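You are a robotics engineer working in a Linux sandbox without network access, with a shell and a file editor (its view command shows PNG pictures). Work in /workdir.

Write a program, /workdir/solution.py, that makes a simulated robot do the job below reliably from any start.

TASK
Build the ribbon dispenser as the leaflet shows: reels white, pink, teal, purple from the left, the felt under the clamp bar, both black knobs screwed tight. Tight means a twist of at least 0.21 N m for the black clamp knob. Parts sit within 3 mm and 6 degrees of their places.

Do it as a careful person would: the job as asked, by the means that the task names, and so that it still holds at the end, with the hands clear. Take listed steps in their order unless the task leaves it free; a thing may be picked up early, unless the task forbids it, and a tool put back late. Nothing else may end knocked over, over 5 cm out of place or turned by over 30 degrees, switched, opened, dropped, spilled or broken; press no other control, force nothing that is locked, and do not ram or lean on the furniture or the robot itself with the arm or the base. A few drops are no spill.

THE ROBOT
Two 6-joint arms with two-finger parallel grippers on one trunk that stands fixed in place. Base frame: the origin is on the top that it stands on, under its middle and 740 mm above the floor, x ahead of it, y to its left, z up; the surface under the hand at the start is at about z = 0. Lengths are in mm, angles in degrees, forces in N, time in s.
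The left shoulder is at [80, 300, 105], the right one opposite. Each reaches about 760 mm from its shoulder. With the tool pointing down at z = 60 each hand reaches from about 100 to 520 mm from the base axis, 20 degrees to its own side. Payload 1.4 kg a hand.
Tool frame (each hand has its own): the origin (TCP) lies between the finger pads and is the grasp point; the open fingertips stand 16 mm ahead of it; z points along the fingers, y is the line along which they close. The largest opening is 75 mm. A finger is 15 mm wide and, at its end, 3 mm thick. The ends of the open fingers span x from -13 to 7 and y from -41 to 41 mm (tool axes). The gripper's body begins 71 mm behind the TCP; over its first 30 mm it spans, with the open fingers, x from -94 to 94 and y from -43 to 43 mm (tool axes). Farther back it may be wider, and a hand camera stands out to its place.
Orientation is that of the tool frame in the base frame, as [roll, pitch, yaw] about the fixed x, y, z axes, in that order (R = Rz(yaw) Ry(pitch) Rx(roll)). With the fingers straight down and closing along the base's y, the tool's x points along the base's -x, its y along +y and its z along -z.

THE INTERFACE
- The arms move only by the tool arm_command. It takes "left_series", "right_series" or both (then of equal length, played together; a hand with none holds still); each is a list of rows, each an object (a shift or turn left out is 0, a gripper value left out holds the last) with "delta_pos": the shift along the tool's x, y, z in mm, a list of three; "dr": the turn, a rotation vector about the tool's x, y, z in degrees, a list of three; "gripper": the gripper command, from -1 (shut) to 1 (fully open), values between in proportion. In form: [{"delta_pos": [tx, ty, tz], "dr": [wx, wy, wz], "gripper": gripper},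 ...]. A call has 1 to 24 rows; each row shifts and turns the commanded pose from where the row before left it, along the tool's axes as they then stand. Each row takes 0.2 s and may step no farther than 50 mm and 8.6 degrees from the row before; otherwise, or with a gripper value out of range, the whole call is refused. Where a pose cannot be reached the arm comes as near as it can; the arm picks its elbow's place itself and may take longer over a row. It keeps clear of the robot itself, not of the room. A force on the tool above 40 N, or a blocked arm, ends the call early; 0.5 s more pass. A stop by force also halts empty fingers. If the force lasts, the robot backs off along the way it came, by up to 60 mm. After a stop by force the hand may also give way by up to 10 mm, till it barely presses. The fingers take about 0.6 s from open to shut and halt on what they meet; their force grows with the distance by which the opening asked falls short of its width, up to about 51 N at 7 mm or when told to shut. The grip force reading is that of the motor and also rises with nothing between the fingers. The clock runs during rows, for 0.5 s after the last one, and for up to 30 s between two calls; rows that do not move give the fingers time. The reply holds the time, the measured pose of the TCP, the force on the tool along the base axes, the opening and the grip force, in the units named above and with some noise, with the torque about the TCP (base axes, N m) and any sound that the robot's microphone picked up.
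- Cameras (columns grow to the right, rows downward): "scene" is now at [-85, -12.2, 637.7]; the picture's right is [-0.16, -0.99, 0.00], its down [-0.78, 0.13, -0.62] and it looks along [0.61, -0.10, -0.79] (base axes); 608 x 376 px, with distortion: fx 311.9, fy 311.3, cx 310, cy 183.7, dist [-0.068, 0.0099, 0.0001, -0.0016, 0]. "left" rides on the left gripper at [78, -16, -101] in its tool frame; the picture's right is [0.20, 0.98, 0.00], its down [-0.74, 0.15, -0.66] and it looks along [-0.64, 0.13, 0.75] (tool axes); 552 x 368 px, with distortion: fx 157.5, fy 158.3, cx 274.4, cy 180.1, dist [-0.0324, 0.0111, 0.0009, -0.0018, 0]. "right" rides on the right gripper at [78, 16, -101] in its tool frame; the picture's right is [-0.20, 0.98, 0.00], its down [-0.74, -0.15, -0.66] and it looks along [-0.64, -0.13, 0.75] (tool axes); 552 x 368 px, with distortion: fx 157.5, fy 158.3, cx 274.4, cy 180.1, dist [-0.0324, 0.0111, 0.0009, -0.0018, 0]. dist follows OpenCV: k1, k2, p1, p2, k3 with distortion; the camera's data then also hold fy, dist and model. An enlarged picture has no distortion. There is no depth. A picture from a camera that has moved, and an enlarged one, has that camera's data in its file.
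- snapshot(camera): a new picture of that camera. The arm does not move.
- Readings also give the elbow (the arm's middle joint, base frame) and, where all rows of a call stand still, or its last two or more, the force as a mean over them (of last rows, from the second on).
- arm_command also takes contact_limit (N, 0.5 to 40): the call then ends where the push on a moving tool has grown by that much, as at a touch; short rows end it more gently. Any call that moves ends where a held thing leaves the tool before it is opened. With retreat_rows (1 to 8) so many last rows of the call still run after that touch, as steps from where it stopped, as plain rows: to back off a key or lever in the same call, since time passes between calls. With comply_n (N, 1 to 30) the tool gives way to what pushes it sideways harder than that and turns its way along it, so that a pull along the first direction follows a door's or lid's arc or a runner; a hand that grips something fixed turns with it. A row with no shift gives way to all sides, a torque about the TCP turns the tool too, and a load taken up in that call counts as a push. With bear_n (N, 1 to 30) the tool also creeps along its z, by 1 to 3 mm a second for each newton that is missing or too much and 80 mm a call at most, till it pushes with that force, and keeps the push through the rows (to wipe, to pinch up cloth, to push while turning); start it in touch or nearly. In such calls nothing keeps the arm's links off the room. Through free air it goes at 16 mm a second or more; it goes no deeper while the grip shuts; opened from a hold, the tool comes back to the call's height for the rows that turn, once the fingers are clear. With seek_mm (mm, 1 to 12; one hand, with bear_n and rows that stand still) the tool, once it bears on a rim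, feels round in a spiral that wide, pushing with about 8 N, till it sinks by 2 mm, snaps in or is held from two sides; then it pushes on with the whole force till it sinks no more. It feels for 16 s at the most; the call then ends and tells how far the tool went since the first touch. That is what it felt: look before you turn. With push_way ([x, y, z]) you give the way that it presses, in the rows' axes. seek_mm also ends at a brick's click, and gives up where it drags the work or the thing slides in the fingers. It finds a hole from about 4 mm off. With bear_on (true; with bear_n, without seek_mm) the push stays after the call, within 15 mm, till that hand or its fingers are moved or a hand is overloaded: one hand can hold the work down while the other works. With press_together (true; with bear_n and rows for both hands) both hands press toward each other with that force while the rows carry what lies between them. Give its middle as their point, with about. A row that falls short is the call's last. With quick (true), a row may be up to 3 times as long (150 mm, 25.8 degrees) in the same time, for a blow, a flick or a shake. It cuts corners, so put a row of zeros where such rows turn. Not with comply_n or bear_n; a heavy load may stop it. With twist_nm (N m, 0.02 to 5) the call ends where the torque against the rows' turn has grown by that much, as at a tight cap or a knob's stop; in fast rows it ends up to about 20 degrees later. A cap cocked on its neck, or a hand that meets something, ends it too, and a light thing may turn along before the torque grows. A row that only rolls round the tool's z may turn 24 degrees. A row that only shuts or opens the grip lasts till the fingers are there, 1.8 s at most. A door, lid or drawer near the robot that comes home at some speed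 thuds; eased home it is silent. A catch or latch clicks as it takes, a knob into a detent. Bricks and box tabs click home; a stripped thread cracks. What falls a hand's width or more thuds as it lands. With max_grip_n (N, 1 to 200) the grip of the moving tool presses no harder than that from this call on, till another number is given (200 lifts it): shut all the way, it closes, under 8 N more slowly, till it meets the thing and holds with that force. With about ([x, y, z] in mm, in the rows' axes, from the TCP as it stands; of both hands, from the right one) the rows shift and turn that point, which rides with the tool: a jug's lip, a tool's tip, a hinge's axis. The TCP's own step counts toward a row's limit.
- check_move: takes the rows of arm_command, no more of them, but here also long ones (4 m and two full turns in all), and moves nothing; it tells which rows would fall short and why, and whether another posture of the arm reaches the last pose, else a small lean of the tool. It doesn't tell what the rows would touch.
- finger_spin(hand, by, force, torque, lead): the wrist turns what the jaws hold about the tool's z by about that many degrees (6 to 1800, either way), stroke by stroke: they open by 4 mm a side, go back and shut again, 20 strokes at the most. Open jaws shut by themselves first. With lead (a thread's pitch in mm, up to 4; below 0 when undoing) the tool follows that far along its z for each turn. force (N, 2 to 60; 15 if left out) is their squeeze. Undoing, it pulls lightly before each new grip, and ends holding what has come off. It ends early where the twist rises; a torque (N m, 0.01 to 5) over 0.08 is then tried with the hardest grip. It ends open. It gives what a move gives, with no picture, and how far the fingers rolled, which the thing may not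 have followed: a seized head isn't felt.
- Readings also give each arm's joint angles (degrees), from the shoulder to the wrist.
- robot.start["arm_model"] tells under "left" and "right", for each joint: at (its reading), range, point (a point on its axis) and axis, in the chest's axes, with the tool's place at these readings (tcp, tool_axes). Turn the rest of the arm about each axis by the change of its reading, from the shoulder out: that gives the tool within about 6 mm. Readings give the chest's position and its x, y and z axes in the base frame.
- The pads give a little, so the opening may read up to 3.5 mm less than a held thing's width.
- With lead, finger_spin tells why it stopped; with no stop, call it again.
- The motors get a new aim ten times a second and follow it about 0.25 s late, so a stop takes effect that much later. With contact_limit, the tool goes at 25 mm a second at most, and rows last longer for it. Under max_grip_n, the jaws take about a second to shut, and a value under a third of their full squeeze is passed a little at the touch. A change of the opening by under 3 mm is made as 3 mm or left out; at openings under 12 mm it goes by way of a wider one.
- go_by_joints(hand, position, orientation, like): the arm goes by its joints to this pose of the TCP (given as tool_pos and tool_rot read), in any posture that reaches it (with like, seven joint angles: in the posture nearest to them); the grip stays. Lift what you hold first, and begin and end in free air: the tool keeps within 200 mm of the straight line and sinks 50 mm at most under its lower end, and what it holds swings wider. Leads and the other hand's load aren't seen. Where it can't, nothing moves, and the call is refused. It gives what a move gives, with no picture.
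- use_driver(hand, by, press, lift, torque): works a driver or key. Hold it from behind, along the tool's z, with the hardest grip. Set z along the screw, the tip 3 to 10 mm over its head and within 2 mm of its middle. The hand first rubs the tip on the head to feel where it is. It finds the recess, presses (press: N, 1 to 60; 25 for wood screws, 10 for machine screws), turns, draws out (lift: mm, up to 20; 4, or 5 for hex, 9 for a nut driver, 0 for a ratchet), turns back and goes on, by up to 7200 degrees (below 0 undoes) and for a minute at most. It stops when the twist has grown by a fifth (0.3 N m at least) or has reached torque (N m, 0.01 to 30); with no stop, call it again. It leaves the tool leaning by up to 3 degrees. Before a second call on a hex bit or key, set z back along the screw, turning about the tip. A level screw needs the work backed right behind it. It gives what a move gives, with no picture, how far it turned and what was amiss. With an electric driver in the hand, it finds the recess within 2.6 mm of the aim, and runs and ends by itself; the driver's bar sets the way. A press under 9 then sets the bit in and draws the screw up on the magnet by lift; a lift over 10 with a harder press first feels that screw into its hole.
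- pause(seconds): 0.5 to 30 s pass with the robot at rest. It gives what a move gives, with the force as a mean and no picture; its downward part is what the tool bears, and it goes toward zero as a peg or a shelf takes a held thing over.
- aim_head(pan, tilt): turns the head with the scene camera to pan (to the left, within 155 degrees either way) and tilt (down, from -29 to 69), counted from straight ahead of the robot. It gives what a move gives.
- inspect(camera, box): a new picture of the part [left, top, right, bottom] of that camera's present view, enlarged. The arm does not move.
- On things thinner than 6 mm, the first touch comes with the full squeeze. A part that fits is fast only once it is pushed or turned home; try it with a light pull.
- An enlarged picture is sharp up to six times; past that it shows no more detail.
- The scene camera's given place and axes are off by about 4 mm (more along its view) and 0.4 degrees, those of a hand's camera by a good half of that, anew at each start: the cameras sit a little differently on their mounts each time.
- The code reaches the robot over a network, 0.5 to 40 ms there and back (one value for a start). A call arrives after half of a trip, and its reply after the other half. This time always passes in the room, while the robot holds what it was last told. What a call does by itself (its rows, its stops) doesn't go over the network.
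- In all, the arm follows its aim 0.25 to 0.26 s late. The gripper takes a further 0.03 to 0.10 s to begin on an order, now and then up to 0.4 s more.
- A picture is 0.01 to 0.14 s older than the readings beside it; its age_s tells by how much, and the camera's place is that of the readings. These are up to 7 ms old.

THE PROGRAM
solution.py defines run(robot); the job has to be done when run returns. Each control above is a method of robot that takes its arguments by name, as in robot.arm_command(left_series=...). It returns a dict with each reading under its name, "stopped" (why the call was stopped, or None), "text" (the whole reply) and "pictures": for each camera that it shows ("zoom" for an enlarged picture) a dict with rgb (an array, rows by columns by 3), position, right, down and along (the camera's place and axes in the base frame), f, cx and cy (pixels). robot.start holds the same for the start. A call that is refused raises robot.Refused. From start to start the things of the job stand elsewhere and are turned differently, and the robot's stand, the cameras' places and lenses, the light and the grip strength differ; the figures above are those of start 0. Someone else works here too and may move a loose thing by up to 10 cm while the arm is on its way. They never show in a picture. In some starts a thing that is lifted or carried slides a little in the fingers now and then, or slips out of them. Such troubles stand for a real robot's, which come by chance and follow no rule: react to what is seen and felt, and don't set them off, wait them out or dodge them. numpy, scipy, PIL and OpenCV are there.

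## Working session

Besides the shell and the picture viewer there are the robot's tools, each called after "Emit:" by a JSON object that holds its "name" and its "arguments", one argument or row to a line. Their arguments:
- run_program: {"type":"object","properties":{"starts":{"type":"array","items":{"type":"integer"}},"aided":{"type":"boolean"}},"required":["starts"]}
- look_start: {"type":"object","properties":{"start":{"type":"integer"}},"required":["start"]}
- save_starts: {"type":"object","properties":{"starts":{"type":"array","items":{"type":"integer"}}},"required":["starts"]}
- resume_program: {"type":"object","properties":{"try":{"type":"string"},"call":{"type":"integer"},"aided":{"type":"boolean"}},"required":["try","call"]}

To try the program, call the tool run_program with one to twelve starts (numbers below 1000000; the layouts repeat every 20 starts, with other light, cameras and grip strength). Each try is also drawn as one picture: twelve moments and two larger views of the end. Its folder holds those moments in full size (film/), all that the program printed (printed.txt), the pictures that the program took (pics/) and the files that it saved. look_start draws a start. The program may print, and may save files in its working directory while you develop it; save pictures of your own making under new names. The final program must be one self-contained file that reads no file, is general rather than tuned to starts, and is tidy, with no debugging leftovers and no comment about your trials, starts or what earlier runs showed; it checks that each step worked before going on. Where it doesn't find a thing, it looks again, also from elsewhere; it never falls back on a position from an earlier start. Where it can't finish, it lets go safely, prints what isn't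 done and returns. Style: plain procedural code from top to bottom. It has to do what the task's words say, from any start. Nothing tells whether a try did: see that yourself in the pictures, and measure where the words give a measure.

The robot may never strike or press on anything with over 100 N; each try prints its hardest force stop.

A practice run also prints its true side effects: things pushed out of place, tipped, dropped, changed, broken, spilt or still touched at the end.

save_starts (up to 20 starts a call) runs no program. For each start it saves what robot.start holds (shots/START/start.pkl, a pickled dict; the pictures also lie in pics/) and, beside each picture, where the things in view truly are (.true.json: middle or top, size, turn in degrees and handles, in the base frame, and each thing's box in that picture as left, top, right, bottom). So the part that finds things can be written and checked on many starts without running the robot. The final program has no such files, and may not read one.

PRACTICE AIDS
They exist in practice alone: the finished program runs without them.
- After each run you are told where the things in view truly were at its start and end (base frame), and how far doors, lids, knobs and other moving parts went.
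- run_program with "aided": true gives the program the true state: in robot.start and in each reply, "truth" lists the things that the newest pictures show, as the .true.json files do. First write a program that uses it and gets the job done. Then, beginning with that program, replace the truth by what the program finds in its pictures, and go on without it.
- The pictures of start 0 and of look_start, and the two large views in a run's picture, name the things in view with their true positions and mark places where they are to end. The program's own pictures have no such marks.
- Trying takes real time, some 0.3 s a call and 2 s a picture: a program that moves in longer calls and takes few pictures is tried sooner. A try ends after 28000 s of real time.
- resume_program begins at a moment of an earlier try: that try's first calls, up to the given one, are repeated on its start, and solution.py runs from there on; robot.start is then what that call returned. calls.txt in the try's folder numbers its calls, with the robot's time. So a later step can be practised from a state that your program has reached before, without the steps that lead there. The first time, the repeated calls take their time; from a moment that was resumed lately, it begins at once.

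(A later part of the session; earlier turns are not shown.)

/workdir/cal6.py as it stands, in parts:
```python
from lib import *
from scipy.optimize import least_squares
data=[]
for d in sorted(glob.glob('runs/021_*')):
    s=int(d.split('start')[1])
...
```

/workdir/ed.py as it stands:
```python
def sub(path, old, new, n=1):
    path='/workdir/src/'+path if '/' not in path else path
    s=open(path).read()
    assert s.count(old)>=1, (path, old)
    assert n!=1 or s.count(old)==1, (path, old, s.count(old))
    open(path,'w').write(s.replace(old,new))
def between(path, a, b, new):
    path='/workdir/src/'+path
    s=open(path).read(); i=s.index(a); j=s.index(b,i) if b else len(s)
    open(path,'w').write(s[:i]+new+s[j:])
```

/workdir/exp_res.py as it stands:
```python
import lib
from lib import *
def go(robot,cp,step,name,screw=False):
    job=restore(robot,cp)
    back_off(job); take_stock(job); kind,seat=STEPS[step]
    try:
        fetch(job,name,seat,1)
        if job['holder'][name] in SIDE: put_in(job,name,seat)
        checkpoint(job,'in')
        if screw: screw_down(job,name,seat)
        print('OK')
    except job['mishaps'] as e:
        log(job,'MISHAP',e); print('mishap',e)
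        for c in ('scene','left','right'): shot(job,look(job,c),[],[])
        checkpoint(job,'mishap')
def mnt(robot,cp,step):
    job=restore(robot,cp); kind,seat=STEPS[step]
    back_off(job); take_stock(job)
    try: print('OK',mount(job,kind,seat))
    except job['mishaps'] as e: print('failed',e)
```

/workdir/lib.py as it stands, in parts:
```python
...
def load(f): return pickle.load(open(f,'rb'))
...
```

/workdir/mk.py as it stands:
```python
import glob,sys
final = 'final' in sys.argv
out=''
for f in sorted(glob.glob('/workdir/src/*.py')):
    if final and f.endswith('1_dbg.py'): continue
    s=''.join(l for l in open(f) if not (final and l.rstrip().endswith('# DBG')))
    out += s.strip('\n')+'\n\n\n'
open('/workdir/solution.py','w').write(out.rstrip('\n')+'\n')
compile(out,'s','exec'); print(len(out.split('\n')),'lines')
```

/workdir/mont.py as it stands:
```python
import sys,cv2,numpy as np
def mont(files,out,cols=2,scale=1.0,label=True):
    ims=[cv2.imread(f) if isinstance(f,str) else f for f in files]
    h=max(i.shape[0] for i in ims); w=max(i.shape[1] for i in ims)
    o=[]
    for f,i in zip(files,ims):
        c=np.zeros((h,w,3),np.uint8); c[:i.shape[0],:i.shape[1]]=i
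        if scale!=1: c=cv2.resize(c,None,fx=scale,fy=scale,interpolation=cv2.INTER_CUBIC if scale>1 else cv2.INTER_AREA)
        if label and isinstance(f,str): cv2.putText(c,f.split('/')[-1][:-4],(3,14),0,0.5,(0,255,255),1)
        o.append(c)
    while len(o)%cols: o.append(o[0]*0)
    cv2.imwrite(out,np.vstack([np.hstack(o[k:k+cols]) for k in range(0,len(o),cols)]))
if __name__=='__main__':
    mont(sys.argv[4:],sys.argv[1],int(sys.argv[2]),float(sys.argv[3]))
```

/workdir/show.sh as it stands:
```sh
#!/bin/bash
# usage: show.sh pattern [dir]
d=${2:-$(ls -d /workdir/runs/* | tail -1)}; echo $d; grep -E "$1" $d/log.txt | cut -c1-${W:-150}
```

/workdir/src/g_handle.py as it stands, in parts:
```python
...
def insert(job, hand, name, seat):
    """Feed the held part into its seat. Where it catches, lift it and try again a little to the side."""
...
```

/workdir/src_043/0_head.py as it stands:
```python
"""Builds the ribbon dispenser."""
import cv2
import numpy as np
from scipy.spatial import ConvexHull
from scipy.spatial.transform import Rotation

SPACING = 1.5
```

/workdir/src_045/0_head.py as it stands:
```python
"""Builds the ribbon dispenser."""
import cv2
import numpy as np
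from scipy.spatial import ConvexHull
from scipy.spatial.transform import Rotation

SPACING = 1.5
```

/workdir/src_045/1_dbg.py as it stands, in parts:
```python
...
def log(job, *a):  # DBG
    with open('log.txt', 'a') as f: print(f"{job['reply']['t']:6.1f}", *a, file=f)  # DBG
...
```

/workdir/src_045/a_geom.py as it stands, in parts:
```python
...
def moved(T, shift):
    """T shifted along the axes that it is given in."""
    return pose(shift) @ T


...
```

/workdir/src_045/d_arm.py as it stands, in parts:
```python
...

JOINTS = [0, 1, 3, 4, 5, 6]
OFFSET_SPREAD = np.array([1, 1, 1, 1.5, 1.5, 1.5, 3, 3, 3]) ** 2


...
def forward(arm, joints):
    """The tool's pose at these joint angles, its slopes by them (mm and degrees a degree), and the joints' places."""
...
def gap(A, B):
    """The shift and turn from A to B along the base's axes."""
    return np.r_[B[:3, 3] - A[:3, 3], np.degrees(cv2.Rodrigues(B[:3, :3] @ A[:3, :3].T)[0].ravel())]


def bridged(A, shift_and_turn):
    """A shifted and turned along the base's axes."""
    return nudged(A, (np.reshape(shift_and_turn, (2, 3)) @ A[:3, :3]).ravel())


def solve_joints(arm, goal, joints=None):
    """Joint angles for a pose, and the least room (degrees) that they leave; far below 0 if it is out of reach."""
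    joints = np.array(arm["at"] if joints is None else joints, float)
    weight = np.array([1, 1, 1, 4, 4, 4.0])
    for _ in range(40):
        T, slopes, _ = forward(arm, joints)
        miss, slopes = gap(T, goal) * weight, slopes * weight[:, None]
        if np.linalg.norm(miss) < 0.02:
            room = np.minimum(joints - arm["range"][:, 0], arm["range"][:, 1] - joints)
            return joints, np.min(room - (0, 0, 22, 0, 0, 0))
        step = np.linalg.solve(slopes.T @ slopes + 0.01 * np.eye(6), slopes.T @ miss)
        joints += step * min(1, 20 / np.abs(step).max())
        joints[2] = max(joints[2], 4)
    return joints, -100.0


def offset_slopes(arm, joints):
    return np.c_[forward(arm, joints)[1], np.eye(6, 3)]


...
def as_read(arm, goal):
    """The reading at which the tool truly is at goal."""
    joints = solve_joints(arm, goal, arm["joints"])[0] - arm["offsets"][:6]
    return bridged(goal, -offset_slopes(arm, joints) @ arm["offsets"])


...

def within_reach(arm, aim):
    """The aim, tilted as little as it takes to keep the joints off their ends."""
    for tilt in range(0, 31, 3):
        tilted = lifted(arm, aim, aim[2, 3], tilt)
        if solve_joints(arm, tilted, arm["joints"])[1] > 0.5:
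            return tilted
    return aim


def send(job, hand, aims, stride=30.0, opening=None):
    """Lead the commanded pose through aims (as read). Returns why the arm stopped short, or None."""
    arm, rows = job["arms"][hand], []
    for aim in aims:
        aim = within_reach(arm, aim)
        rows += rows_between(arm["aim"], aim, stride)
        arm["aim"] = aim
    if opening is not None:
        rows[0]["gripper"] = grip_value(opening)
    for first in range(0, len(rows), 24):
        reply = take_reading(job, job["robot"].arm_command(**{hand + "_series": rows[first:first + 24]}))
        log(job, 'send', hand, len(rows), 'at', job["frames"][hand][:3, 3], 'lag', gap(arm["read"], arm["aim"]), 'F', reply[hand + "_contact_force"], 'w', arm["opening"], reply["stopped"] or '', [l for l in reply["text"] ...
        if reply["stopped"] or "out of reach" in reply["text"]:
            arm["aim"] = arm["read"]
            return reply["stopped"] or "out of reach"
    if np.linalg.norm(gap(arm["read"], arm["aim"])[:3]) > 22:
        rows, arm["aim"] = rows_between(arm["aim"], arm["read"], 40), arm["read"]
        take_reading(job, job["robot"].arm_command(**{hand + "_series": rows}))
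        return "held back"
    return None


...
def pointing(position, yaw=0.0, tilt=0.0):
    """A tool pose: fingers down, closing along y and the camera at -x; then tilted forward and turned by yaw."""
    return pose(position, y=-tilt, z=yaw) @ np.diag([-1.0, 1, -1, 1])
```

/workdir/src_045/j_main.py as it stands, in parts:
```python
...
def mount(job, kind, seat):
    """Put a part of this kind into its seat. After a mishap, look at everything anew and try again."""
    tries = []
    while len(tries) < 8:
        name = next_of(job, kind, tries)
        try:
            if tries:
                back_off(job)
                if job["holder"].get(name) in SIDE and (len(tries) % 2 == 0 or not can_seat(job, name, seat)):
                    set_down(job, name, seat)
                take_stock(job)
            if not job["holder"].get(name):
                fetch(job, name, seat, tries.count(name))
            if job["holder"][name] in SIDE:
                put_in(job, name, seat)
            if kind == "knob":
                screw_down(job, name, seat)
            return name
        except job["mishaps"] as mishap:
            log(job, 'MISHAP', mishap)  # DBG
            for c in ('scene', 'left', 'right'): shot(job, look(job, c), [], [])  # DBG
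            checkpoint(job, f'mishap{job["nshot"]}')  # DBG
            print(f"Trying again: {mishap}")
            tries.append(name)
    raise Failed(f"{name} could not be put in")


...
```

```bash
cd /workdir && awk '$1>=159 && $1<=176 || $1>=345 && $1<=460' runs/046_start115/log.txt | grep "send\|grip\|MISHAP\|travel\|GRIP" | sed "s/\[\"[a-z]* joints allow.*//; s/, \"[a-z]* joints allow.*//" | cut -c1-300; python3 mont.py /tmp/m.png 3 0.8 runs/046_start115/o/{091,092,175,177,178,180}.jpg
```

```text
 159.7 send left 21 at [191.68 125.83 159.46] lag [ 0.18 -1.31  0.55  0.05  0.21 -0.1 ] F [-2.0, 2.2, -4.9] w 75.1  
 159.7 travel left z 157 82 clear 26.9 room 7.6 
 169.4 send left 12 at [288.52  44.94  82.69] lag [ 0.59 -1.   -0.49  0.08  0.45  0.11] F [-1.8, 2.5, -0.2] w 42.2  
 171.3 send left 2 at [287.99  47.22  77.3 ] lag [-2.18 -0.86  2.51 -0.22  0.16  0.24] F [4.1, -2.7, 1.2] w 42.2  
 172.5 send left 3 at [279.29  44.84  67.05] lag [-0.82 -0.39 -1.76  0.34  0.32  0.32] F [-0.2, 1.2, -0.3] w 42.2  
 173.2 send left 1 at [279.79  44.95  63.06] lag [ 0.24 -0.04 -1.98  0.27 -0.07  0.31] F [-0.2, 0.4, 1.1] w 42.2  
 174.6 send left 3 at [278.9   45.45  57.48] lag [ -5.4   -0.11 -16.16   0.    -0.76   0.07] F [-0.3, 0.5, 0.3] w 42.2 stopped in row 3 (left hand): the force on the tool passed its limit at 40 N (the readings are from after the stop); the commanded pose is now the measured one 
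 174.6 MISHAP the left hand met something
 345.4 send right 15 at [ 228.15 -228.55  159.56] lag [ 2.24  0.59  0.52  0.03 -0.23 -0.05] F [-0.4, -2.6, -1.5] w 74.7  
 345.4 travel right z 163 85 clear 24.4 room -0.2 
 357.5 send right 20 at [ 301.76 -212.23   70.87] lag [ 1.62 -0.33 -0.58 -0.1   0.01 -0.14] F [-4.1, 0.4, -0.8] w 34.0  
 359.0 send right 1 at [ 308.29 -216.     65.73] lag [ 1.29  0.49 -0.79 -0.1   0.08 -0.17] F [-2.5, -0.6, -0.3] w 34.0  
 360.2 send right 3 at [ 304.12 -214.55   45.39] lag [ 1.08  1.37 -1.89  0.65  0.29  0.1 ] F [-0.4, 0.2, 1.8] w 34.0  
 361.0 send right 1 at [ 304.28 -213.74   43.08] lag [ 0.62  1.4  -0.66  0.67  0.13  0.09] F [0.0, 0.8, 2.6] w 34.0  
 362.4 send right 3 at [ 301.84 -214.36   31.92] lag [ -0.72   0.8  -10.46   0.38   0.02   0.81] F [3.2, -2.4, 8.5] w 33.7  
 363.4 send right 2 at [ 301.91 -214.56   18.22] lag [-1.99  0.36 -6.45  0.33  0.33  1.29] F [0.4, -3.5, 3.6] w 34.0  
 364.2 send right 1 at [ 302.01 -214.56   18.32] lag [-3.54 -0.07 -2.62  0.29  0.63  1.78] F [1.1, -1.5, 4.9] w 34.0  ['right hand out of reach, approached as far as the arm can: row 1 (row 1: joint 6 at its end (1 is at the shoulder); short by 5.0 mm and 1.0 degrees)'
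 364.2 MISHAP the right hand met something
 365.7 grip right 42 -> 41.8 0.2 F [-0.4, -0.9, 1.6] 
 367.4 send right 6 at [ 304.1  -212.69   54.69] lag [ 3.76 -0.36  9.19  0.36 -0.55 -1.3 ] F [0.1, 0.1, -1.6] w 42.2  
 367.4 travel right z 85 150 clear 16.5 room -4.3 
 371.3 send right 27 at [ 303.58 -211.49   58.37] lag [-163.63 -279.39   90.61  -46.42   36.62 -130.92] F [5.8, -1.1, -1.6] w 42.2  ['right hand out of reach, approached as far as the arm can: row 1 (row 1: joint 4, 6 at its end (1 is at the shoulder); short by 13.0 mm and 1.0 degrees)'
 371.3 travel right z 88 150 clear 19.8 room -5.0 
 375.3 send right 27 at [ 303.5  -210.98   61.17] lag [-163.53 -279.89   87.81  -45.78   36.68 -130.92] F [1.0, -1.0, 1.2] w 42.2  ['right hand out of reach, approached as far as the arm can: row 1 (row 1: joint 4, 6 at its end (1 is at the shoulder); short by 23.0 mm and 0.0 degrees)'
 375.3 travel right z 91 150 clear 22.9 room -4.9 
 379.3 send right 27 at [ 303.1  -210.38   62.76] lag [-163.13 -280.49   86.21  -45.62   36.63 -130.91] F [-1.2, -0.5, -1.1] w 42.2  ['right hand out of reach, approached as far as the arm can: row 1 (row 1: joint 4, 6 at its end (1 is at the shoulder); short by 23.0 mm and 0.0 degrees)'
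 379.3 MISHAP the right arm was stopped on its way
 380.2 send right 6 at [ 302.29 -210.08   63.55] lag [ 9.23  2.86 43.45  0.01 -0.07  0.02] F [2.8, 0.9, -2.4] w 42.2  ['right hand out of reach, approached as far as the arm can: row 1 (row 1: joint 4, 6 at its end (1 is at the shoulder); short by 6.0 mm and 0.0 degrees)'
 380.2 travel right z 94 150 clear 24.0 room -4.6 
 384.1 send right 29 at [ 302.52 -209.18   67.16] lag [-162.53 -281.69   81.81  -44.97   36.69 -130.91] F [0.1, -0.9, -0.3] w 42.2  ['right hand out of reach, approached as far as the arm can: row 1 (row 1: joint 4 at its end (1 is at the shoulder); short by 23.0 mm and 0.0 degrees)'
 384.1 travel right z 82 150 clear 17.8 room -1.8 
 388.0 send right 27 at [ 302.12 -208.37   67.84] lag [-162.13 -282.49   81.11  -45.19   36.57 -130.84] F [1.2, -0.8, -0.3] w 42.2  ['right hand out of reach, approached as far as the arm can: row 1 (row 1: joint 4 at its end (1 is at the shoulder); short by 13.0 mm and 0.0 degrees)'
 388.0 travel right z 83 150 clear 18.5 room -2.0 
 391.9 send right 27 at [ 302.24 -207.97   70.95] lag [-162.23 -282.89   78.01  -44.38   36.57 -130.83] F [0.7, -0.9, -0.8] w 42.2  ['right hand out of reach, approached as far as the arm can: row 1 (row 1: joint 4 at its end (1 is at the shoulder); short by 13.0 mm and 0.0 degrees)'
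 391.9 MISHAP the right arm was stopped on its way
 392.8 send right 6 at [ 301.35 -206.76   71.74] lag [ 8.99  1.73 43.52  0.02 -0.14  0.04] F [5.5, -1.0, -1.5] w 42.2  ['right hand out of reach, approached as far as the arm can: row 1 (row 1: joint 4 at its end (1 is at the shoulder); short by 6.0 mm and 0.0 degrees)'
 392.8 travel right z 87 150 clear 23.3 room -1.9 
 401.4 send right 26 at [ 133.75 -486.69  148.6 ] lag [ 1.37 -3.39  1.21 -0.77  0.44 -0.46] F [0.4, 3.0, -2.4] w 42.2  
 402.3 send right 26 at [ 133.66 -486.59  148.61] lag [ 1.47 -3.49  1.21 -0.83  0.36 -0.26] F [0.0, 1.3, -0.4] w 42.2  
 402.3 travel right z 149 160 clear 30.0 room 6.2 
 410.2 send right 15 at [ 229.1  -230.19  161.11] lag [ 2.53 -0.64 -1.03 -0.19 -0.04  0.09] F [0.1, 1.0, 0.2] w 75.1  
 410.2 travel right z 164 69 clear 28.0 room 9.5 
 421.0 send right 19 at [ 296.51 -202.22   71.86] lag [ 0.16 -0.93 -3.12  0.    0.63 -0.14] F [-1.2, -0.1, 0.9] w 38.1  
 422.8 send right 3 at [ 295.18 -202.31   45.9 ] lag [-0.14 -1.82 -2.95 -0.06  0.63 -0.5 ] F [6.1, 0.1, 1.2] w 38.1  
 424.2 send right 3 at [ 295.11 -202.53   39.17] lag [ -0.39  -2.35 -17.79  -1.13   0.68  -0.62] F [1.3, -1.7, 13.3] w 37.7  
 425.1 send right 2 at [ 295.01 -202.53   38.08] lag [ -0.61  -2.89 -31.53  -2.75   1.16  -0.31] F [-2.7, -8.0, 20.4] w 37.4  
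 425.9 MISHAP the right hand met something
 426.8 grip right 42 -> 42.2 0.0 F [0.0, 0.5, 0.3] 
 428.5 send right 6 at [ 291.69 -201.22   84.43] lag [ 1.1  -1.16  0.3   0.    0.31 -0.06] F [-0.9, 0.1, -1.8] w 42.2  
 428.5 travel right z 84 150 clear 30.0 room 11.1 
 432.5 send right 17 at [ 132.96 -488.36  148.16] lag [ 2.09 -1.69  1.71 -0.43  0.4   0.32] F [-0.3, 1.6, -0.7] w 42.2  
 432.5 travel right z 148 160 clear 30.0 room 6.4 
 440.5 send right 15 at [ 229.26 -229.82  161.72] lag [ 2.3  -1.01 -1.56 -0.2   0.1  -0.15] F [-0.2, 0.2, -0.5] w 75.1  
 440.5 travel right z 163 69 clear 28.0 room 9.7 
 450.4 send right 19 at [ 296.79 -201.93   72.01] lag [-0.19 -1.08 -3.26  0.05  0.66 -0.51] F [-0.2, 1.0, 0.9] w 38.1  
 452.0 send right 1 at [ 294.06 -203.96   68.12] lag [ 0.   -0.94 -1.41 -0.12  0.12 -0.05] F [5.8, 1.6, 1.4] w 38.1  
 453.1 send right 3 at [ 295.44 -203.13   48.73] lag [-0.57 -0.99 -3.95 -0.01  0.66 -0.08] F [0.0, 0.3, 1.0] w 38.1  
 454.0 send right 1 at [ 294.27 -203.33   44.78] lag [-0.12 -0.88 -2.69 -0.19  0.68 -0.09] F [-7.0, -0.6, -1.1] w 38.1  
 455.4 send right 3 at [ 296.14 -202.53   38.94] lag [ -1.46  -1.49 -17.41  -0.62   0.91  -0.53] F [1.4, -2.3, 11.5] w 37.7  
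 456.4 send right 2 at [ 295.94 -202.54   37.54] lag [ -2.68  -2.11 -30.79  -1.98   1.73  -0.46] F [-1.0, -5.6, 23.3] w 37.4  
 457.1 MISHAP the right hand met something
 458.2 grip right 42 -> 42.2 0.1 F [1.1, 0.2, -0.2] 
 460.0 send right 6 at [ 295.18 -201.83   83.93] lag [-0.26 -0.88  0.8   0.12  0.04 -0.1 ] F [-1.6, -0.6, -1.5] w 42.2  
 460.0 travel right z 84 150 clear 30.0 room 11.2 
```

View /tmp/m.png

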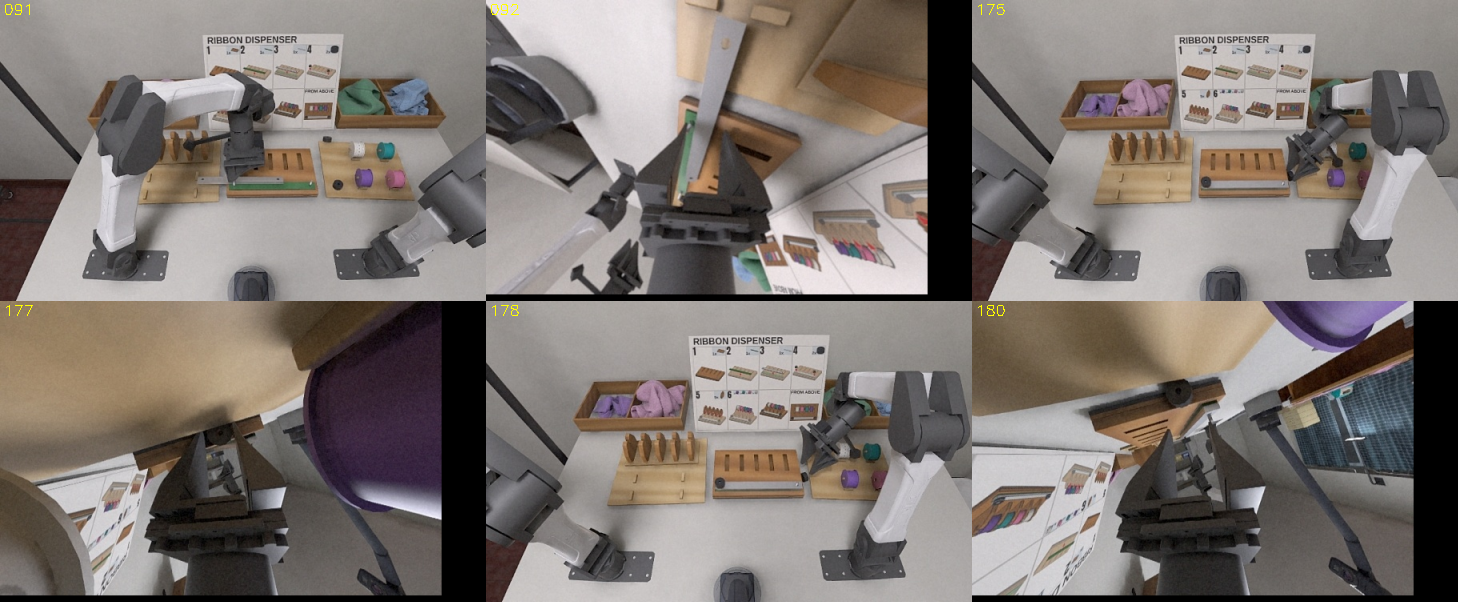

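```bash
cd /workdir && python3 - <<'EOF'
import pickle,numpy as np
job=pickle.load(open('runs/046_start115/cp_mishap177.pkl','rb'))
print(job['arms']['right']['range'], job['arms']['right']['joints'])
EOF
grep -n " 36[3-6]\.[0-9]" runs/046_start115/calls.txt | cut -c1-150; head -3 runs/046_start115/calls.txt | cut -c1-200
```

```text
[[-148.  173.]
 [ -88.  118.]
 [   2.  175.]
 [ -88.   88.]
 [   2.  178.]
 [-118.  118.]] [   1.2   24.5  109.8   77.9   45.1 -117.5]
346:346 363.4 s arm_command
347:347 364.2 s arm_command
348:348 364.2 s snapshot
349:349 364.2 s snapshot
350:350 364.3 s snapshot
351:351 365.7 s arm_command
1 1.5 s arm_command
2 3.6 s arm_command
3 3.7 s inspect
```

```bash
cd /workdir && cat > /tmp/e3.py <<'EOF'
import sys; sys.path.insert(0,'/workdir')
from ed import *
between('d_arm.py','def within_reach(','def send(','''def within_reach(arm, aim):
    """The aim, turned as little as it takes to keep the joints off their ends."""
    if solve_joints(arm, aim, arm["joints"])[1] > 0.5:
        return aim
    low, high = arm["range"][:, 0] + JOINT_MARGIN + 2, arm["range"][:, 1] - JOINT_MARGIN - 2
    joints = least_squares(lambda q: gap(forward(arm, q)[0], aim) * (1, 1, 1, 0.3, 0.3, 0.3),
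                           np.clip(arm["joints"], low + 0.1, high - 0.1), bounds=(low, high)).x
    return bridged(aim, gap(aim, forward(arm, joints)[0]) * (0, 0, 0, 1, 1, 1))


''')
sub('d_arm.py','np.min(room - (0, 0, 22, 0, 0, 0))','np.min(room - JOINT_MARGIN)')
sub('d_arm.py','JOINTS = [0, 1, 3, 4, 5, 6]\n','JOINTS = [0, 1, 3, 4, 5, 6]\nJOINT_MARGIN = np.array([0, 0, 22, 0, 0, 0])    # the elbow is never stretched out fully\n')
sub('0_head.py','from scipy.spatial import ConvexHull\n','from scipy.optimize import least_squares\nfrom scipy.spatial import ConvexHull\n')
sub('j_main.py','while len(tries) < 8:','while len(tries) < 15:')
sub('d_arm.py','''        aim = within_reach(arm, aim)
''','''        if solve_joints(arm, aim, arm["joints"])[1] <= 0.5: log(job, 'LIMIT', gap(aim, within_reach(arm, aim)))  # DBG
        aim = within_reach(arm, aim)
''')
EOF
python3 /tmp/e3.py && python3 mk.py && cat > /tmp/tw2.py <<'EOF'
import sys; sys.path.insert(0,'/workdir')
from lib import *
job=load('/workdir/runs/046_start115/cp_mishap177.pkl'); arm=job['arms']['right']
for dz in (0,10,25,45,80):
    T=moved(arm['read'],(0,0,dz)); t=time.time(); W=within_reach(arm,T); print(dz, solve_joints(arm,T,arm['joints']), gap(T,W), solve_joints(arm,W,arm['joints']), round(time.time()-t,3))
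arm['joints']=np.array([0,40,60,60,90,0.])
for x,z in ((560,60),(600,100),(560,200),(450,260)):
    T=pointing((x,-300,z)); W=within_reach(arm,T); print(x,z, solve_joints(arm,T,arm['joints']), gap(T,W), solve_joints(arm,W,arm['joints']))
EOF
python3 /tmp/tw2.py
cat > solution.py <<'EOF'
import sys; sys.path.insert(0,'/workdir')
from exp_res import *
def run(robot): mnt(robot,'046_start115/cp_mishap177.pkl',3)
EOF
```

```text
1835 lines
0 (array([   1.16,   24.47,  109.82,   77.89,   45.07, -117.47]), np.float64(0.5326361719752128)) [0. 0. 0. 0. 0. 0.] (array([   1.16,   24.47,  109.82,   77.89,   45.07, -117.47]), np.float64(0.5326361719752128)) 0.001
10 (array([   1.16,   23.4 ,  108.81,   79.98,   45.07, -117.47]), np.float64(0.5328027927179022)) [0. 0. 0. 0. 0. 0.] (array([   1.16,   23.4 ,  108.81,   79.98,   45.07, -117.47]), np.float64(0.5328027927179022)) 0.001
25 (array([   1.16,   21.92,  107.13,   83.13,   45.07, -117.47]), np.float64(0.5330891924949412)) [0. 0. 0. 0. 0. 0.] (array([   1.16,   21.92,  107.13,   83.13,   45.07, -117.47]), np.float64(0.5330891924949412)) 0.001
45 (array([   1.16,   20.21,  104.6 ,   87.38,   45.07, -117.47]), np.float64(0.5327501329747122)) [0. 0. 0. 0. 0. 0.] (array([   1.16,   20.21,  104.6 ,   87.38,   45.07, -117.47]), np.float64(0.5327501329747122)) 0.002
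80 (array([   1.16,   17.96,   99.33,   94.9 ,   45.07, -117.47]), np.float64(-6.899981644058329)) [ 0.    0.    0.   -2.27 -4.92 -4.46] (array([   1.5 ,   10.84,  105.09,   86.04,   45.  , -109.89]), np.float64(1.9600488192087084)) 0.016
560 60 (array([ 0.  , 64.34, 24.  , 90.81, 90.  ,  0.  ]), -100.0) [  0.     0.     0.    -0.   -11.93   0.  ] (array([ 0.  , 61.44, 25.44, 81.19, 90.  , -0.  ]), np.float64(1.4397575449823812))
600 100 (array([ 0.  , 61.93, 24.  , 92.1 , 90.  ,  0.  ]), -100.0) [  0.     0.     0.    -0.   -24.9    0.01] (array([ 0.  , 57.78, 24.85, 72.48, 90.  , -0.01]), np.float64(0.8482005148220289))
560 200 (array([  0.  ,  51.95,  24.  , 101.96,  90.  ,   0.  ]), -100.0) [  0.     0.     0.    -0.   -29.99   0.01] (array([ 0.  , 45.45, 24.55, 80.01, 90.  , -0.01]), np.float64(0.5512179463319846))
450 260 (array([  0.  ,  40.08,  25.89, 113.17,  90.  ,   0.  ]), -100.0) [  0.     0.     0.    -0.   -25.63   0.  ] (array([ 0.  , 22.36, 45.82, 86.19, 90.01,  0.  ]), np.float64(1.8133167145933982))
```

Emit:
{"name": "resume_program", "arguments": {
  "try": "046_start115",
  "call": 350,
  "aided": false
}}

```text
start 115: the program ran to its end; ended at 921 s after 393 calls; force stops 1, the hardest at 40 N; side effects: none; picture: runs/047_start115/film.png
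truly, at the start (base frame, mm): wooden upright middle [387.0, 319.0, 47.0], turned -88.0 degrees; wooden upright middle [388.0, 273.0, 47.0], turned -88.0 degrees; wooden upright middle [390.0, 227.0, 47.0], turned -88.0 degrees; wooden upright middle [391.0, 181.0, 47.0], turned -88.0 degrees; wooden upright middle [393.0, 135.0, 47.0], turned -88.0 degrees; white lace reel middle [378.0, -324.0, 34.0], turned -3.0 degrees; pink ribbon reel middle [273.0, -407.0, 34.0], turned -3.0 degrees; teal ribbon reel middle [373.0, -413.0, 34.0], turned -3.0 degrees; purple ribbon reel middle [278.0, -318.0, 34.0], turned -3.0 degrees; green felt strip middle [245.0, 222.0, 19.0], turned -88.0 degrees; silver clamp bar middle [300.0, 224.0, 20.0], turned -88.0 degrees; black clamp knob middle [268.0, -247.0, 15.0], turned 15.0 degrees; black clamp knob middle [438.0, -250.0, 13.0], turned 22.0 degrees; board of uprights middle [335.0, 225.0, 8.0], turned -88.0 degrees; board of reels middle [327.0, -341.0, 7.0], turned -93.0 degrees; small pink lace top middle [602.0, 277.0, 31.0], its own corners (two of the hem, then the upper outer ends) [[618.0, 350.0, 10.0], [666.0, 185.0, 2.0], [597.0, 252.0, 1.0], [583.0, 273.0, 1.0]], the middle of its top edge [662.0, 247.0, 2.0], 15% lying open
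truly, at the end (base frame, mm): wooden upright middle [387.0, 319.0, 47.0], turned -88.0 degrees; wooden upright middle [388.0, 273.0, 47.0], turned -88.0 degrees; wooden upright middle [390.0, 227.0, 47.0], turned -88.0 degrees; wooden upright middle [391.0, 181.0, 47.0], turned -88.0 degrees; wooden upright middle [393.0, 135.0, 47.0], turned -88.0 degrees; white lace reel middle [378.0, -324.0, 34.0], turned -3.0 degrees; pink ribbon reel middle [273.0, -407.0, 34.0], turned -3.0 degrees; teal ribbon reel middle [373.0, -413.0, 34.0], turned -3.0 degrees; purple ribbon reel middle [278.0, -318.0, 34.0], turned -3.0 degrees; green felt strip middle [259.0, -59.0, 26.0], turned -90.0 degrees; silver clamp bar middle [260.0, -60.0, 33.0], turned -90.0 degrees; black clamp knob middle [260.0, 44.0, 49.0], turned 17.0 degrees; black clamp knob middle [260.0, -164.0, 43.0], turned -133.0 degrees; dispenser base middle [314.0, -60.0, 25.0], turned -90.0 degrees; board of reels middle [327.0, -341.0, 7.0], turned -93.0 degrees; dispenser leaflet middle [580.0, -73.0, 133.0], turned -89.0 degrees
Trying again: knob 2 is not where it was
Trying again: the right hand met something
Trying again: knob 2 is not where it was
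Trying again: knob 2 spins freely on the bar and has to be turned over
OK knob 2
```

```bash
cd /workdir && python3 mk.py; W=170 ./show.sh "MISHAP|PLAN|CHECKPOINT|REST|PASS|SPOT knob 2|HELD|FAILED|LIMIT|TIGHT" runs/047_start115 | awk '{k=$1" "$2; if (k!=p) print; p=k}' | head -60; grep -B9 "MISHAP knob 2 is not" runs/047_start115/log.txt | grep "fit\|shot" | sed 's/{.*knob 2/knob 2/' | cut -c1-250
```

```text
1835 lines
runs/047_start115
 365.7 LIMIT [ 0.    0.    0.   -0.6  -1.18 -1.01]
 367.6 LIMIT [ 0.    0.    0.   -1.08 -2.36 -2.02]
 376.6 SPOT knob 2 0.76 [ 299.53 -208.69    2.98  -33.75   11.48  136.69]
 376.6 PLAN knob 2 -22.2 right cost 12 open 40 tilt 148 z [ 0.08  0.18 -0.98] [  6.  -1. 132.  44.  80.  63.]
 386.4 MISHAP knob 2 is not where it was
 386.4 CHECKPOINT mishap7
 393.6 SPOT knob 2 0.76 [ 296.72 -205.79   -0.     -0.     -0.      0.  ]
 401.1 SPOT knob 2 0.74 [ 299.74 -207.89   13.6   -89.17   53.86   89.16]
 401.1 PLAN knob 2 -27.5 right cost 10 open 38 tilt 70 z [ 0.44 -0.15 -0.88] [ 26. -18. 146.  32. 110.  89.]
 417.8 MISHAP the right hand met something
 417.8 CHECKPOINT mishap16
 424.9 SPOT knob 2 0.79 [ 305.2  -206.8    13.58  -76.86   64.06   76.86]
 432.8 SPOT knob 2 0.61 [ 275.06 -208.14    2.97   -4.43   27.43   19.56]
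 432.8 PLAN knob 2 -24.3 right cost 10 open 38 tilt 70 z [ 0.38 -0.28 -0.88] [ 31. -12. 141.  39. 116. 111.]
 455.7 HELD knob 2 [-1.83  0.14  2.08 -0.92 -0.59 -0.25]
 455.7 PLAN knob 2 -0.4 right cost 0 open 44 tilt 20 z [-0.17 -0.3  -0.94] [-31.  38.  81.  61. 110. -34.]
 455.7 REST knob 2 -11.0 [ 348.81 -573.09    7.8   -44.46   -7.84 -134.55] z [ 0.41  0.43 -0.81] [-63.  43.  84.  67.  56.  76.]
 477.0 SPOT knob 2 0.85 [ 343.89 -576.16   -0.02    0.      0.      0.  ]
 477.0 PLAN knob 2 0.1 right cost 0 open 44 tilt 5 z [ 0.09  0.   -1.  ] [-42.  34.  84.  58.  87. -41.]
 482.9 MISHAP knob 2 is not where it was
 482.9 CHECKPOINT mishap44
 488.5 SPOT knob 2 0.9 [ 289.88 -515.4    -0.03   -0.      0.     -0.  ]
 494.6 SPOT knob 2 0.95 [ 289.56 -514.75   -0.01   -0.      0.      0.  ]
 494.6 PLAN knob 2 0.1 right cost 0 open 44 tilt 5 z [ 0.09 -0.   -1.  ] [-40.  17. 109.  50.  87. -40.]
 508.1 HELD knob 2 [ 0.99  0.11  2.26 -0.64  0.25  0.12]
 614.9 MISHAP knob 2 spins freely on the bar and has to be turned over
 614.9 CHECKPOINT mishap72
 624.6 SPOT knob 2 0.74 [ 255.61 -169.94   36.63   -0.1    -0.32    0.35]
 632.3 SPOT knob 2 0.75 [ 256.1  -170.65   35.11    3.78   12.18  139.61]
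 632.3 PLAN knob 2 -12.9 right cost 12 open 40 tilt 132 z [ 0.05  0.63 -0.77] [ 14. -17. 138.  44.  53. -59.]
 647.6 HELD knob 2 [ 2.34 -0.12  0.09 -0.19  1.06 -0.08]
 647.6 PLAN knob 2 -10.4 right cost 10 open 38 tilt 85 z [-0.16 -0.29 -0.94] [-29.  35.  88.  58. 110. -60.]
 647.6 REST knob 2 -10.9 [ 346.38 -574.41   16.01  -51.     88.33   -0.  ] z [ 0.65 -0.05 -0.76] [-63.  17. 124.  15.  56.  80.]
 647.6 LIMIT [  0.     0.     0.   -58.35  -4.72 -85.46]
 685.4 LIMIT [ 0.    0.    0.   10.92 17.17  1.27]
 704.8 SPOT knob 2 0.72 [ 345.55 -573.8    13.71   42.45   89.96  105.41]
 704.8 PLAN knob 2 -10.1 right cost 10 open 38 tilt 70 z [-0.07 -0.24 -0.97] [-31.  29.  94.  53. 104. -71.]
 722.1 HELD knob 2 [-1.97  0.04  0.87  0.24  0.3  -0.07]
 722.1 PLAN knob 2 -0.4 right cost 0 open 44 tilt 20 z [-0.26 -0.06 -0.96] [-41.  37.  82.  70. 103. -31.]
 722.1 REST knob 2 -0.9 [ 348.66 -573.1     7.8   -17.5    30.31   -0.  ] z [ 0.65 -0.17 -0.74] [-47.   8. 129.   6.  69. -51.]
 741.1 SPOT knob 2 0.86 [ 354.93 -576.94   -0.02   -0.      0.     -0.  ]
 741.1 PLAN knob 2 0.1 right cost 0 open 44 tilt 5 z [ 0.09 -0.   -1.  ] [-41.  36.  81.  59.  87. -41.]
 753.4 HELD knob 2 [ 0.41  0.02 -0.2  -1.14 -0.07 -0.33]
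 921.4 TIGHT knob 2 0.61
 386.4 fit knob 2': 0.71, 'upright 1': 0.0, 'upright 2': 0.0, 'upright 3': 0.0, 'upright 4': 0.0, 'upright 5': 0.0, 'white': 0.46, 'pink': 0.0, 'teal': 0.0, 'purple': 0.0} right: [ 2.82 -0.28 -1.47 -0.35  0.7   0.08] +-[0.49 0.53 0.85 0.43 0.44 0.19]
 386.4    shot 2
 386.4 fit knob 2: [-6.76 -1.7  -0.68 -0.17 -0.2  -0.  ] +-[0.39 0.59 2.17 1.84 1.71 2.  ]
 386.4    shot 3
 386.4 fit knob 2: [-6.86 -0.75  1.71 -0.95  0.67 -0.  ] +-[0.44 0.62 2.83 3.15 3.03 6.  ]
 386.4    shot 4
 482.9 fit knob 2': 0.05, 'upright 1': 0.0, 'upright 2': 0.0, 'upright 3': 0.0, 'upright 4': 0.0, 'upright 5': 0.0, 'white': 0.89, 'pink': 1.0, 'teal': 0.91, 'purple': 0.0} right: [ 1.72 -0.85  1.43  0.36 -0.39  0.36] +-[0.89 0.95 1.66 0.59 0.42 0.35
 482.9    shot 39
 482.9 fit knob 2: [ 0.16 -0.15 -0.01  0.07 -0.03  0.  ] +-[2.02 1.75 2.35 1.9  1.94 2.  ]
 482.9    shot 40
 482.9 fit knob 2: [13.71 24.17  9.63 -2.62  1.66 -0.  ] +-[5.73 2.59 6.86 5.7  5.52 6.  ]
 482.9    shot 41
```

```bash
cd /workdir && awk '$1>=647 && $1<=700' runs/047_start115/log.txt | grep "send\|LIMIT\|travel" | sed "s/\[\"[a-z]* joints allow.*//; s/, \"[a-z]* joints allow.*//" | cut -c1-220; cat > /tmp/e4.py <<'EOF'
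import sys; sys.path.insert(0,'/workdir')
from ed import *
between('d_arm.py','def within_reach(','def send(','''def within_reach(arm, aim):
    """The aim, turned as little as it takes to keep the joints off their ends."""
    joints, room = solve_joints(arm, aim)
    if room > 0.5:
        return aim
    low, high = arm["range"][:, 0] + JOINT_MARGIN + 2, arm["range"][:, 1] - JOINT_MARGIN - 2
    joints = least_squares(lambda q: gap(forward(arm, q)[0], aim) * (1, 1, 1, 0.3, 0.3, 0.3),
                           np.clip(joints, low + 0.1, high - 0.1), bounds=(low, high)).x
    turn = gap(aim, forward(arm, joints)[0]) * (0, 0, 0, 1, 1, 1)
    return bridged(aim, turn) if np.linalg.norm(turn) < 32 else aim


''')
sub('d_arm.py','if solve_joints(arm, aim, arm["joints"])[1] <= 0.5: log','if solve_joints(arm, aim)[1] <= 0.5: log')
EOF
python3 /tmp/e4.py && python3 mk.py && python3 /tmp/tw2.py | cut -c1-220
```

```text
 647.6 send right 4 at [ 250.94 -184.63   81.96] lag [ 4.55  0.85  9.88  0.87 -0.85 -0.64] F [-2.1, 0.0, -5.2] w 25.2  
 647.6 travel right z 119 119 clear 30.0 room 21.5 
 647.6 LIMIT [  0.     0.     0.   -58.35  -4.72 -85.46]
 647.6 LIMIT [  0.     0.     0.   -58.35  -4.72 -85.46]
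 647.6 LIMIT [  0.     0.     0.   -62.97   4.16 -79.94]
 683.0 send right 45 at [ 307.43 -422.32  113.88] lag [  32.93 -146.36  -55.52   -3.25  -49.51 -112.3 ] F [1.7, -2.3, 0.8] w 25.2  
 685.4 send right 45 at [ 321.6  -480.34  116.87] lag [ 18.23 -87.46 -55.82  -0.78 -26.11 -69.17] F [-0.2, 1.2, 3.9] w 25.2  ['right hand out of reach, approached as far as the arm can: row 8 (row 8: joint 3 at its end (
 685.4 travel right z 194 194 clear 30.0 room -7.7 
 685.4 LIMIT [ 0.    0.    0.   10.92 17.17  1.27]
 685.4 LIMIT [0.   0.   0.   5.03 7.97 0.44]
 685.4 LIMIT [0.   0.   0.   5.03 7.97 0.44]
 692.1 send right 21 at [ 341.12 -569.63   61.21] lag [ 0.03  0.54 -2.22  0.42  0.02 -0.12] F [-0.4, -1.1, 2.2] w 25.2  
 694.4 send right 7 at [ 341.57 -567.76   38.08] lag [-0.39 -0.81 -3.15 -0.04  0.32 -0.09] F [-1.2, -0.8, 0.8] w 25.2  
 695.2 send right 1 at [ 340.78 -568.88   36.28] lag [-0.14 -0.98 -2.21 -0.17  0.23  0.09] F [0.1, 0.4, 0.6] w 25.2  
 696.3 send right 3 at [ 341.89 -570.2    30.37] lag [-1.    0.16 -4.86 -0.    0.37  0.25] F [-0.7, 0.8, 1.8] w 25.2  
 697.1 send right 1 at [ 341.25 -570.89   29.88] lag [-1.27  2.03 -7.01  0.54  1.14  0.25] F [-1.8, 6.6, 2.6] w 25.2  
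1837 lines
0 (array([   1.16,   24.47,  109.82,   77.89,   45.07, -117.47]), np.float64(0.5326361719752128)) [0. 0. 0. 0. 0. 0.] (array([   1.16,   24.47,  109.82,   77.89,   45.07, -117.47]), np.float64(0.5326361719752128)) 0.002
10 (array([   1.16,   23.4 ,  108.81,   79.98,   45.07, -117.47]), np.float64(0.5328027927179022)) [0. 0. 0. 0. 0. 0.] (array([   1.16,   23.4 ,  108.81,   79.98,   45.07, -117.47]), np.float64(0.5328027927179022)) 0.002
25 (array([   1.16,   21.92,  107.13,   83.13,   45.07, -117.47]), np.float64(0.5330891924949412)) [0. 0. 0. 0. 0. 0.] (array([   1.16,   21.92,  107.13,   83.13,   45.07, -117.47]), np.float64(0.5330891924949412)) 0.002
45 (array([   1.16,   20.21,  104.6 ,   87.38,   45.07, -117.47]), np.float64(0.5327501329747122)) [0. 0. 0. 0. 0. 0.] (array([   1.16,   20.21,  104.6 ,   87.38,   45.07, -117.47]), np.float64(0.5327501329747122)) 0.002
80 (array([   1.16,   17.96,   99.33,   94.9 ,   45.07, -117.47]), np.float64(-6.899981644058329)) [ 0.    0.    0.   -2.27 -4.92 -4.46] (array([   1.5 ,   10.84,  105.09,   86.04,   45.  , -109.89]), np.float64(1.960048
560 60 (array([ 0.  , 64.34, 24.  , 90.81, 90.  ,  0.  ]), -100.0) [  0.     0.     0.    -0.   -11.93   0.  ] (array([ 0.  , 61.44, 25.44, 81.19, 90.  , -0.  ]), np.float64(1.4397575939468865))
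600 100 (array([ 0.  , 61.93, 24.  , 92.1 , 90.  ,  0.  ]), -100.0) [  0.     0.     0.    -0.   -24.9    0.01] (array([ 0.  , 57.78, 24.85, 72.48, 90.  , -0.01]), np.float64(0.8482005646111972))
560 200 (array([  0.  ,  51.95,  24.  , 101.96,  90.  ,   0.  ]), -100.0) [  0.     0.     0.    -0.   -29.99   0.01] (array([ 0.  , 45.45, 24.55, 80.01, 90.  , -0.01]), np.float64(0.5512181105957055))
450 260 (array([  0.  ,  40.08,  25.89, 113.17,  90.  ,   0.  ]), -100.0) [  0.     0.     0.    -0.   -25.63   0.  ] (array([ 0.  , 22.36, 45.82, 86.19, 90.01,  0.  ]), np.float64(1.8133167104364531))
```

```bash
cd /workdir && cat > /tmp/e5.py <<'EOF'
import sys; sys.path.insert(0,'/workdir')
from ed import *
sub('d_arm.py','''    joints, room = solve_joints(arm, aim)
    if room > 0.5:''','''    joints, room = joints_for(arm, aim)
    if room > 0.5:''')
sub('d_arm.py','''def offset_slopes(''','''def joints_for(arm, goal):
    """Joint angles and room for a pose, solved from the present posture or, if that fails, from the middle one."""
    near = solve_joints(arm, goal, arm["joints"])
    return near if near[1] > 0.5 else max(near, solve_joints(arm, goal), key=lambda solution: solution[1])


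def offset_slopes(''')
sub('d_arm.py','joints = solve_joints(arm, goal, arm["joints"])[0] - arm["offsets"][:6]','joints = joints_for(arm, goal)[0] - arm["offsets"][:6]')
sub('d_arm.py','if solve_joints(arm, aim)[1] <= 0.5: log','if joints_for(arm, aim)[1] <= 0.5: log')
EOF
python3 /tmp/e5.py && python3 mk.py && cat > /tmp/tw3.py <<'EOF'
import sys; sys.path.insert(0,'/workdir')
from lib import *
job=load('/workdir/runs/046_start115/cp_mishap177.pkl'); arm=job['arms']['right']
rng=np.random.default_rng(0); bad=0;n=0
while n<600:
    q=rng.uniform(arm['range'][:,0]+JOINT_MARGIN+1,arm['range'][:,1]-JOINT_MARGIN-1); q[0]=rng.uniform(-80,90)
    T=forward(arm,q)[0]
    if T[2,2]>-0.4 or not 0<T[2,3]<260 or np.linalg.norm(T[:2,3]-(80,-300))<100 or T[0,3]<50: continue
    n+=1; j,r=solve_joints(arm,T)
    if np.abs(j-q).max()>1: bad+=1; print(q.round(),j.round(),round(r)) if bad<8 else 0
print(bad,n)
EOF
python3 /tmp/tw3.py
```

```text
1843 lines
[-70.  30. 102.  25. 124. 115.] [ -70.   30.  102.   25.  124. -245.] -127
[-72. -37. 145.  68.  91. 109.] [ -72.  -37.  145.   68.   91. -251.] -133
[  17.   42.   47.   53.  118. -110.] [  17.   78.    4.  101.  118. -109.] -100
[-80.  28.  91.  43. 100. 114.] [ -80.   28.   91.   43.  100. -246.] -128
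[  84.  -59.  143.   51.  107. -110.] [ 84. -59. 143.  51. 107. 250.] -132
5 600
```

```bash
cd /workdir && grep -h "TIGHT" runs/0[2-4]*/log.txt | awk '{print $NF}' | sort -n | awk '{a[NR]=$1} END {print NR, a[1], a[int(NR*.1)], a[int(NR*.5)], a[int(NR*.9)], a[int(NR*.98)], a[NR]}'; grep -h " roll " runs/0[2-4]*/log.txt | sed 's/.*roll [-0-9]* \[\([^]]*\)\].*/\1/' | awk -F, '{print $3}' | sort -n | tail -5 | tr '\n' ' '; echo; grep -oh "'sound[^']*'\|'heard[^']*'\|crack[a-z ]*\|thud[a-z ]*" runs/0[2-4]*/log.txt | sort | uniq -c | sort -rn | head; grep -B14 "TIGHT knob 2 0.82" runs/045_start90/log.txt | grep roll; grep -il "crack" runs/*/printed.txt runs/*/calls.txt 2>/dev/null | head
```

```text
95 0.57 0.59 0.66 0.78 0.83 0.91
 0.82  0.83  0.84  0.84  0.91 
 490.1 roll 180 [-0.28, -0.23, -0.08] [1.4, 2.1, 0.7] 25.3 stopped in row 3 (right hand): the torque grew by the amount
 490.8 roll 3 [-0.29, -0.44, 0.23] [-1.7, -0.2, -0.5] 25.3 
 491.5 roll 3 [0.39, 0.36, 0.27] [-0.4, -1.7, 0.5] 25.3 
 492.2 roll 3 [0.17, 0.34, 0.42] [-1.7, -1.6, 0.3] 25.3 
 492.9 roll 3 [0.09, 0.3, 0.42] [-2.0, 1.1, 1.8] 25.3 
 493.6 roll 3 [-0.2, 0.13, 0.68] [1.8, 3.5, 3.2] 25.3 
 494.4 roll 3 [0.34, 0.2, 0.51] [-1.7, 0.0, 2.2] 25.3 
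 495.1 roll 3 [-0.25, -0.03, 0.66] [-2.3, -0.1, -0.6] 25.3 
 495.8 roll 3 [0.01, -0.07, 0.82] [2.3, -0.6, 0.9] 25.3 
```

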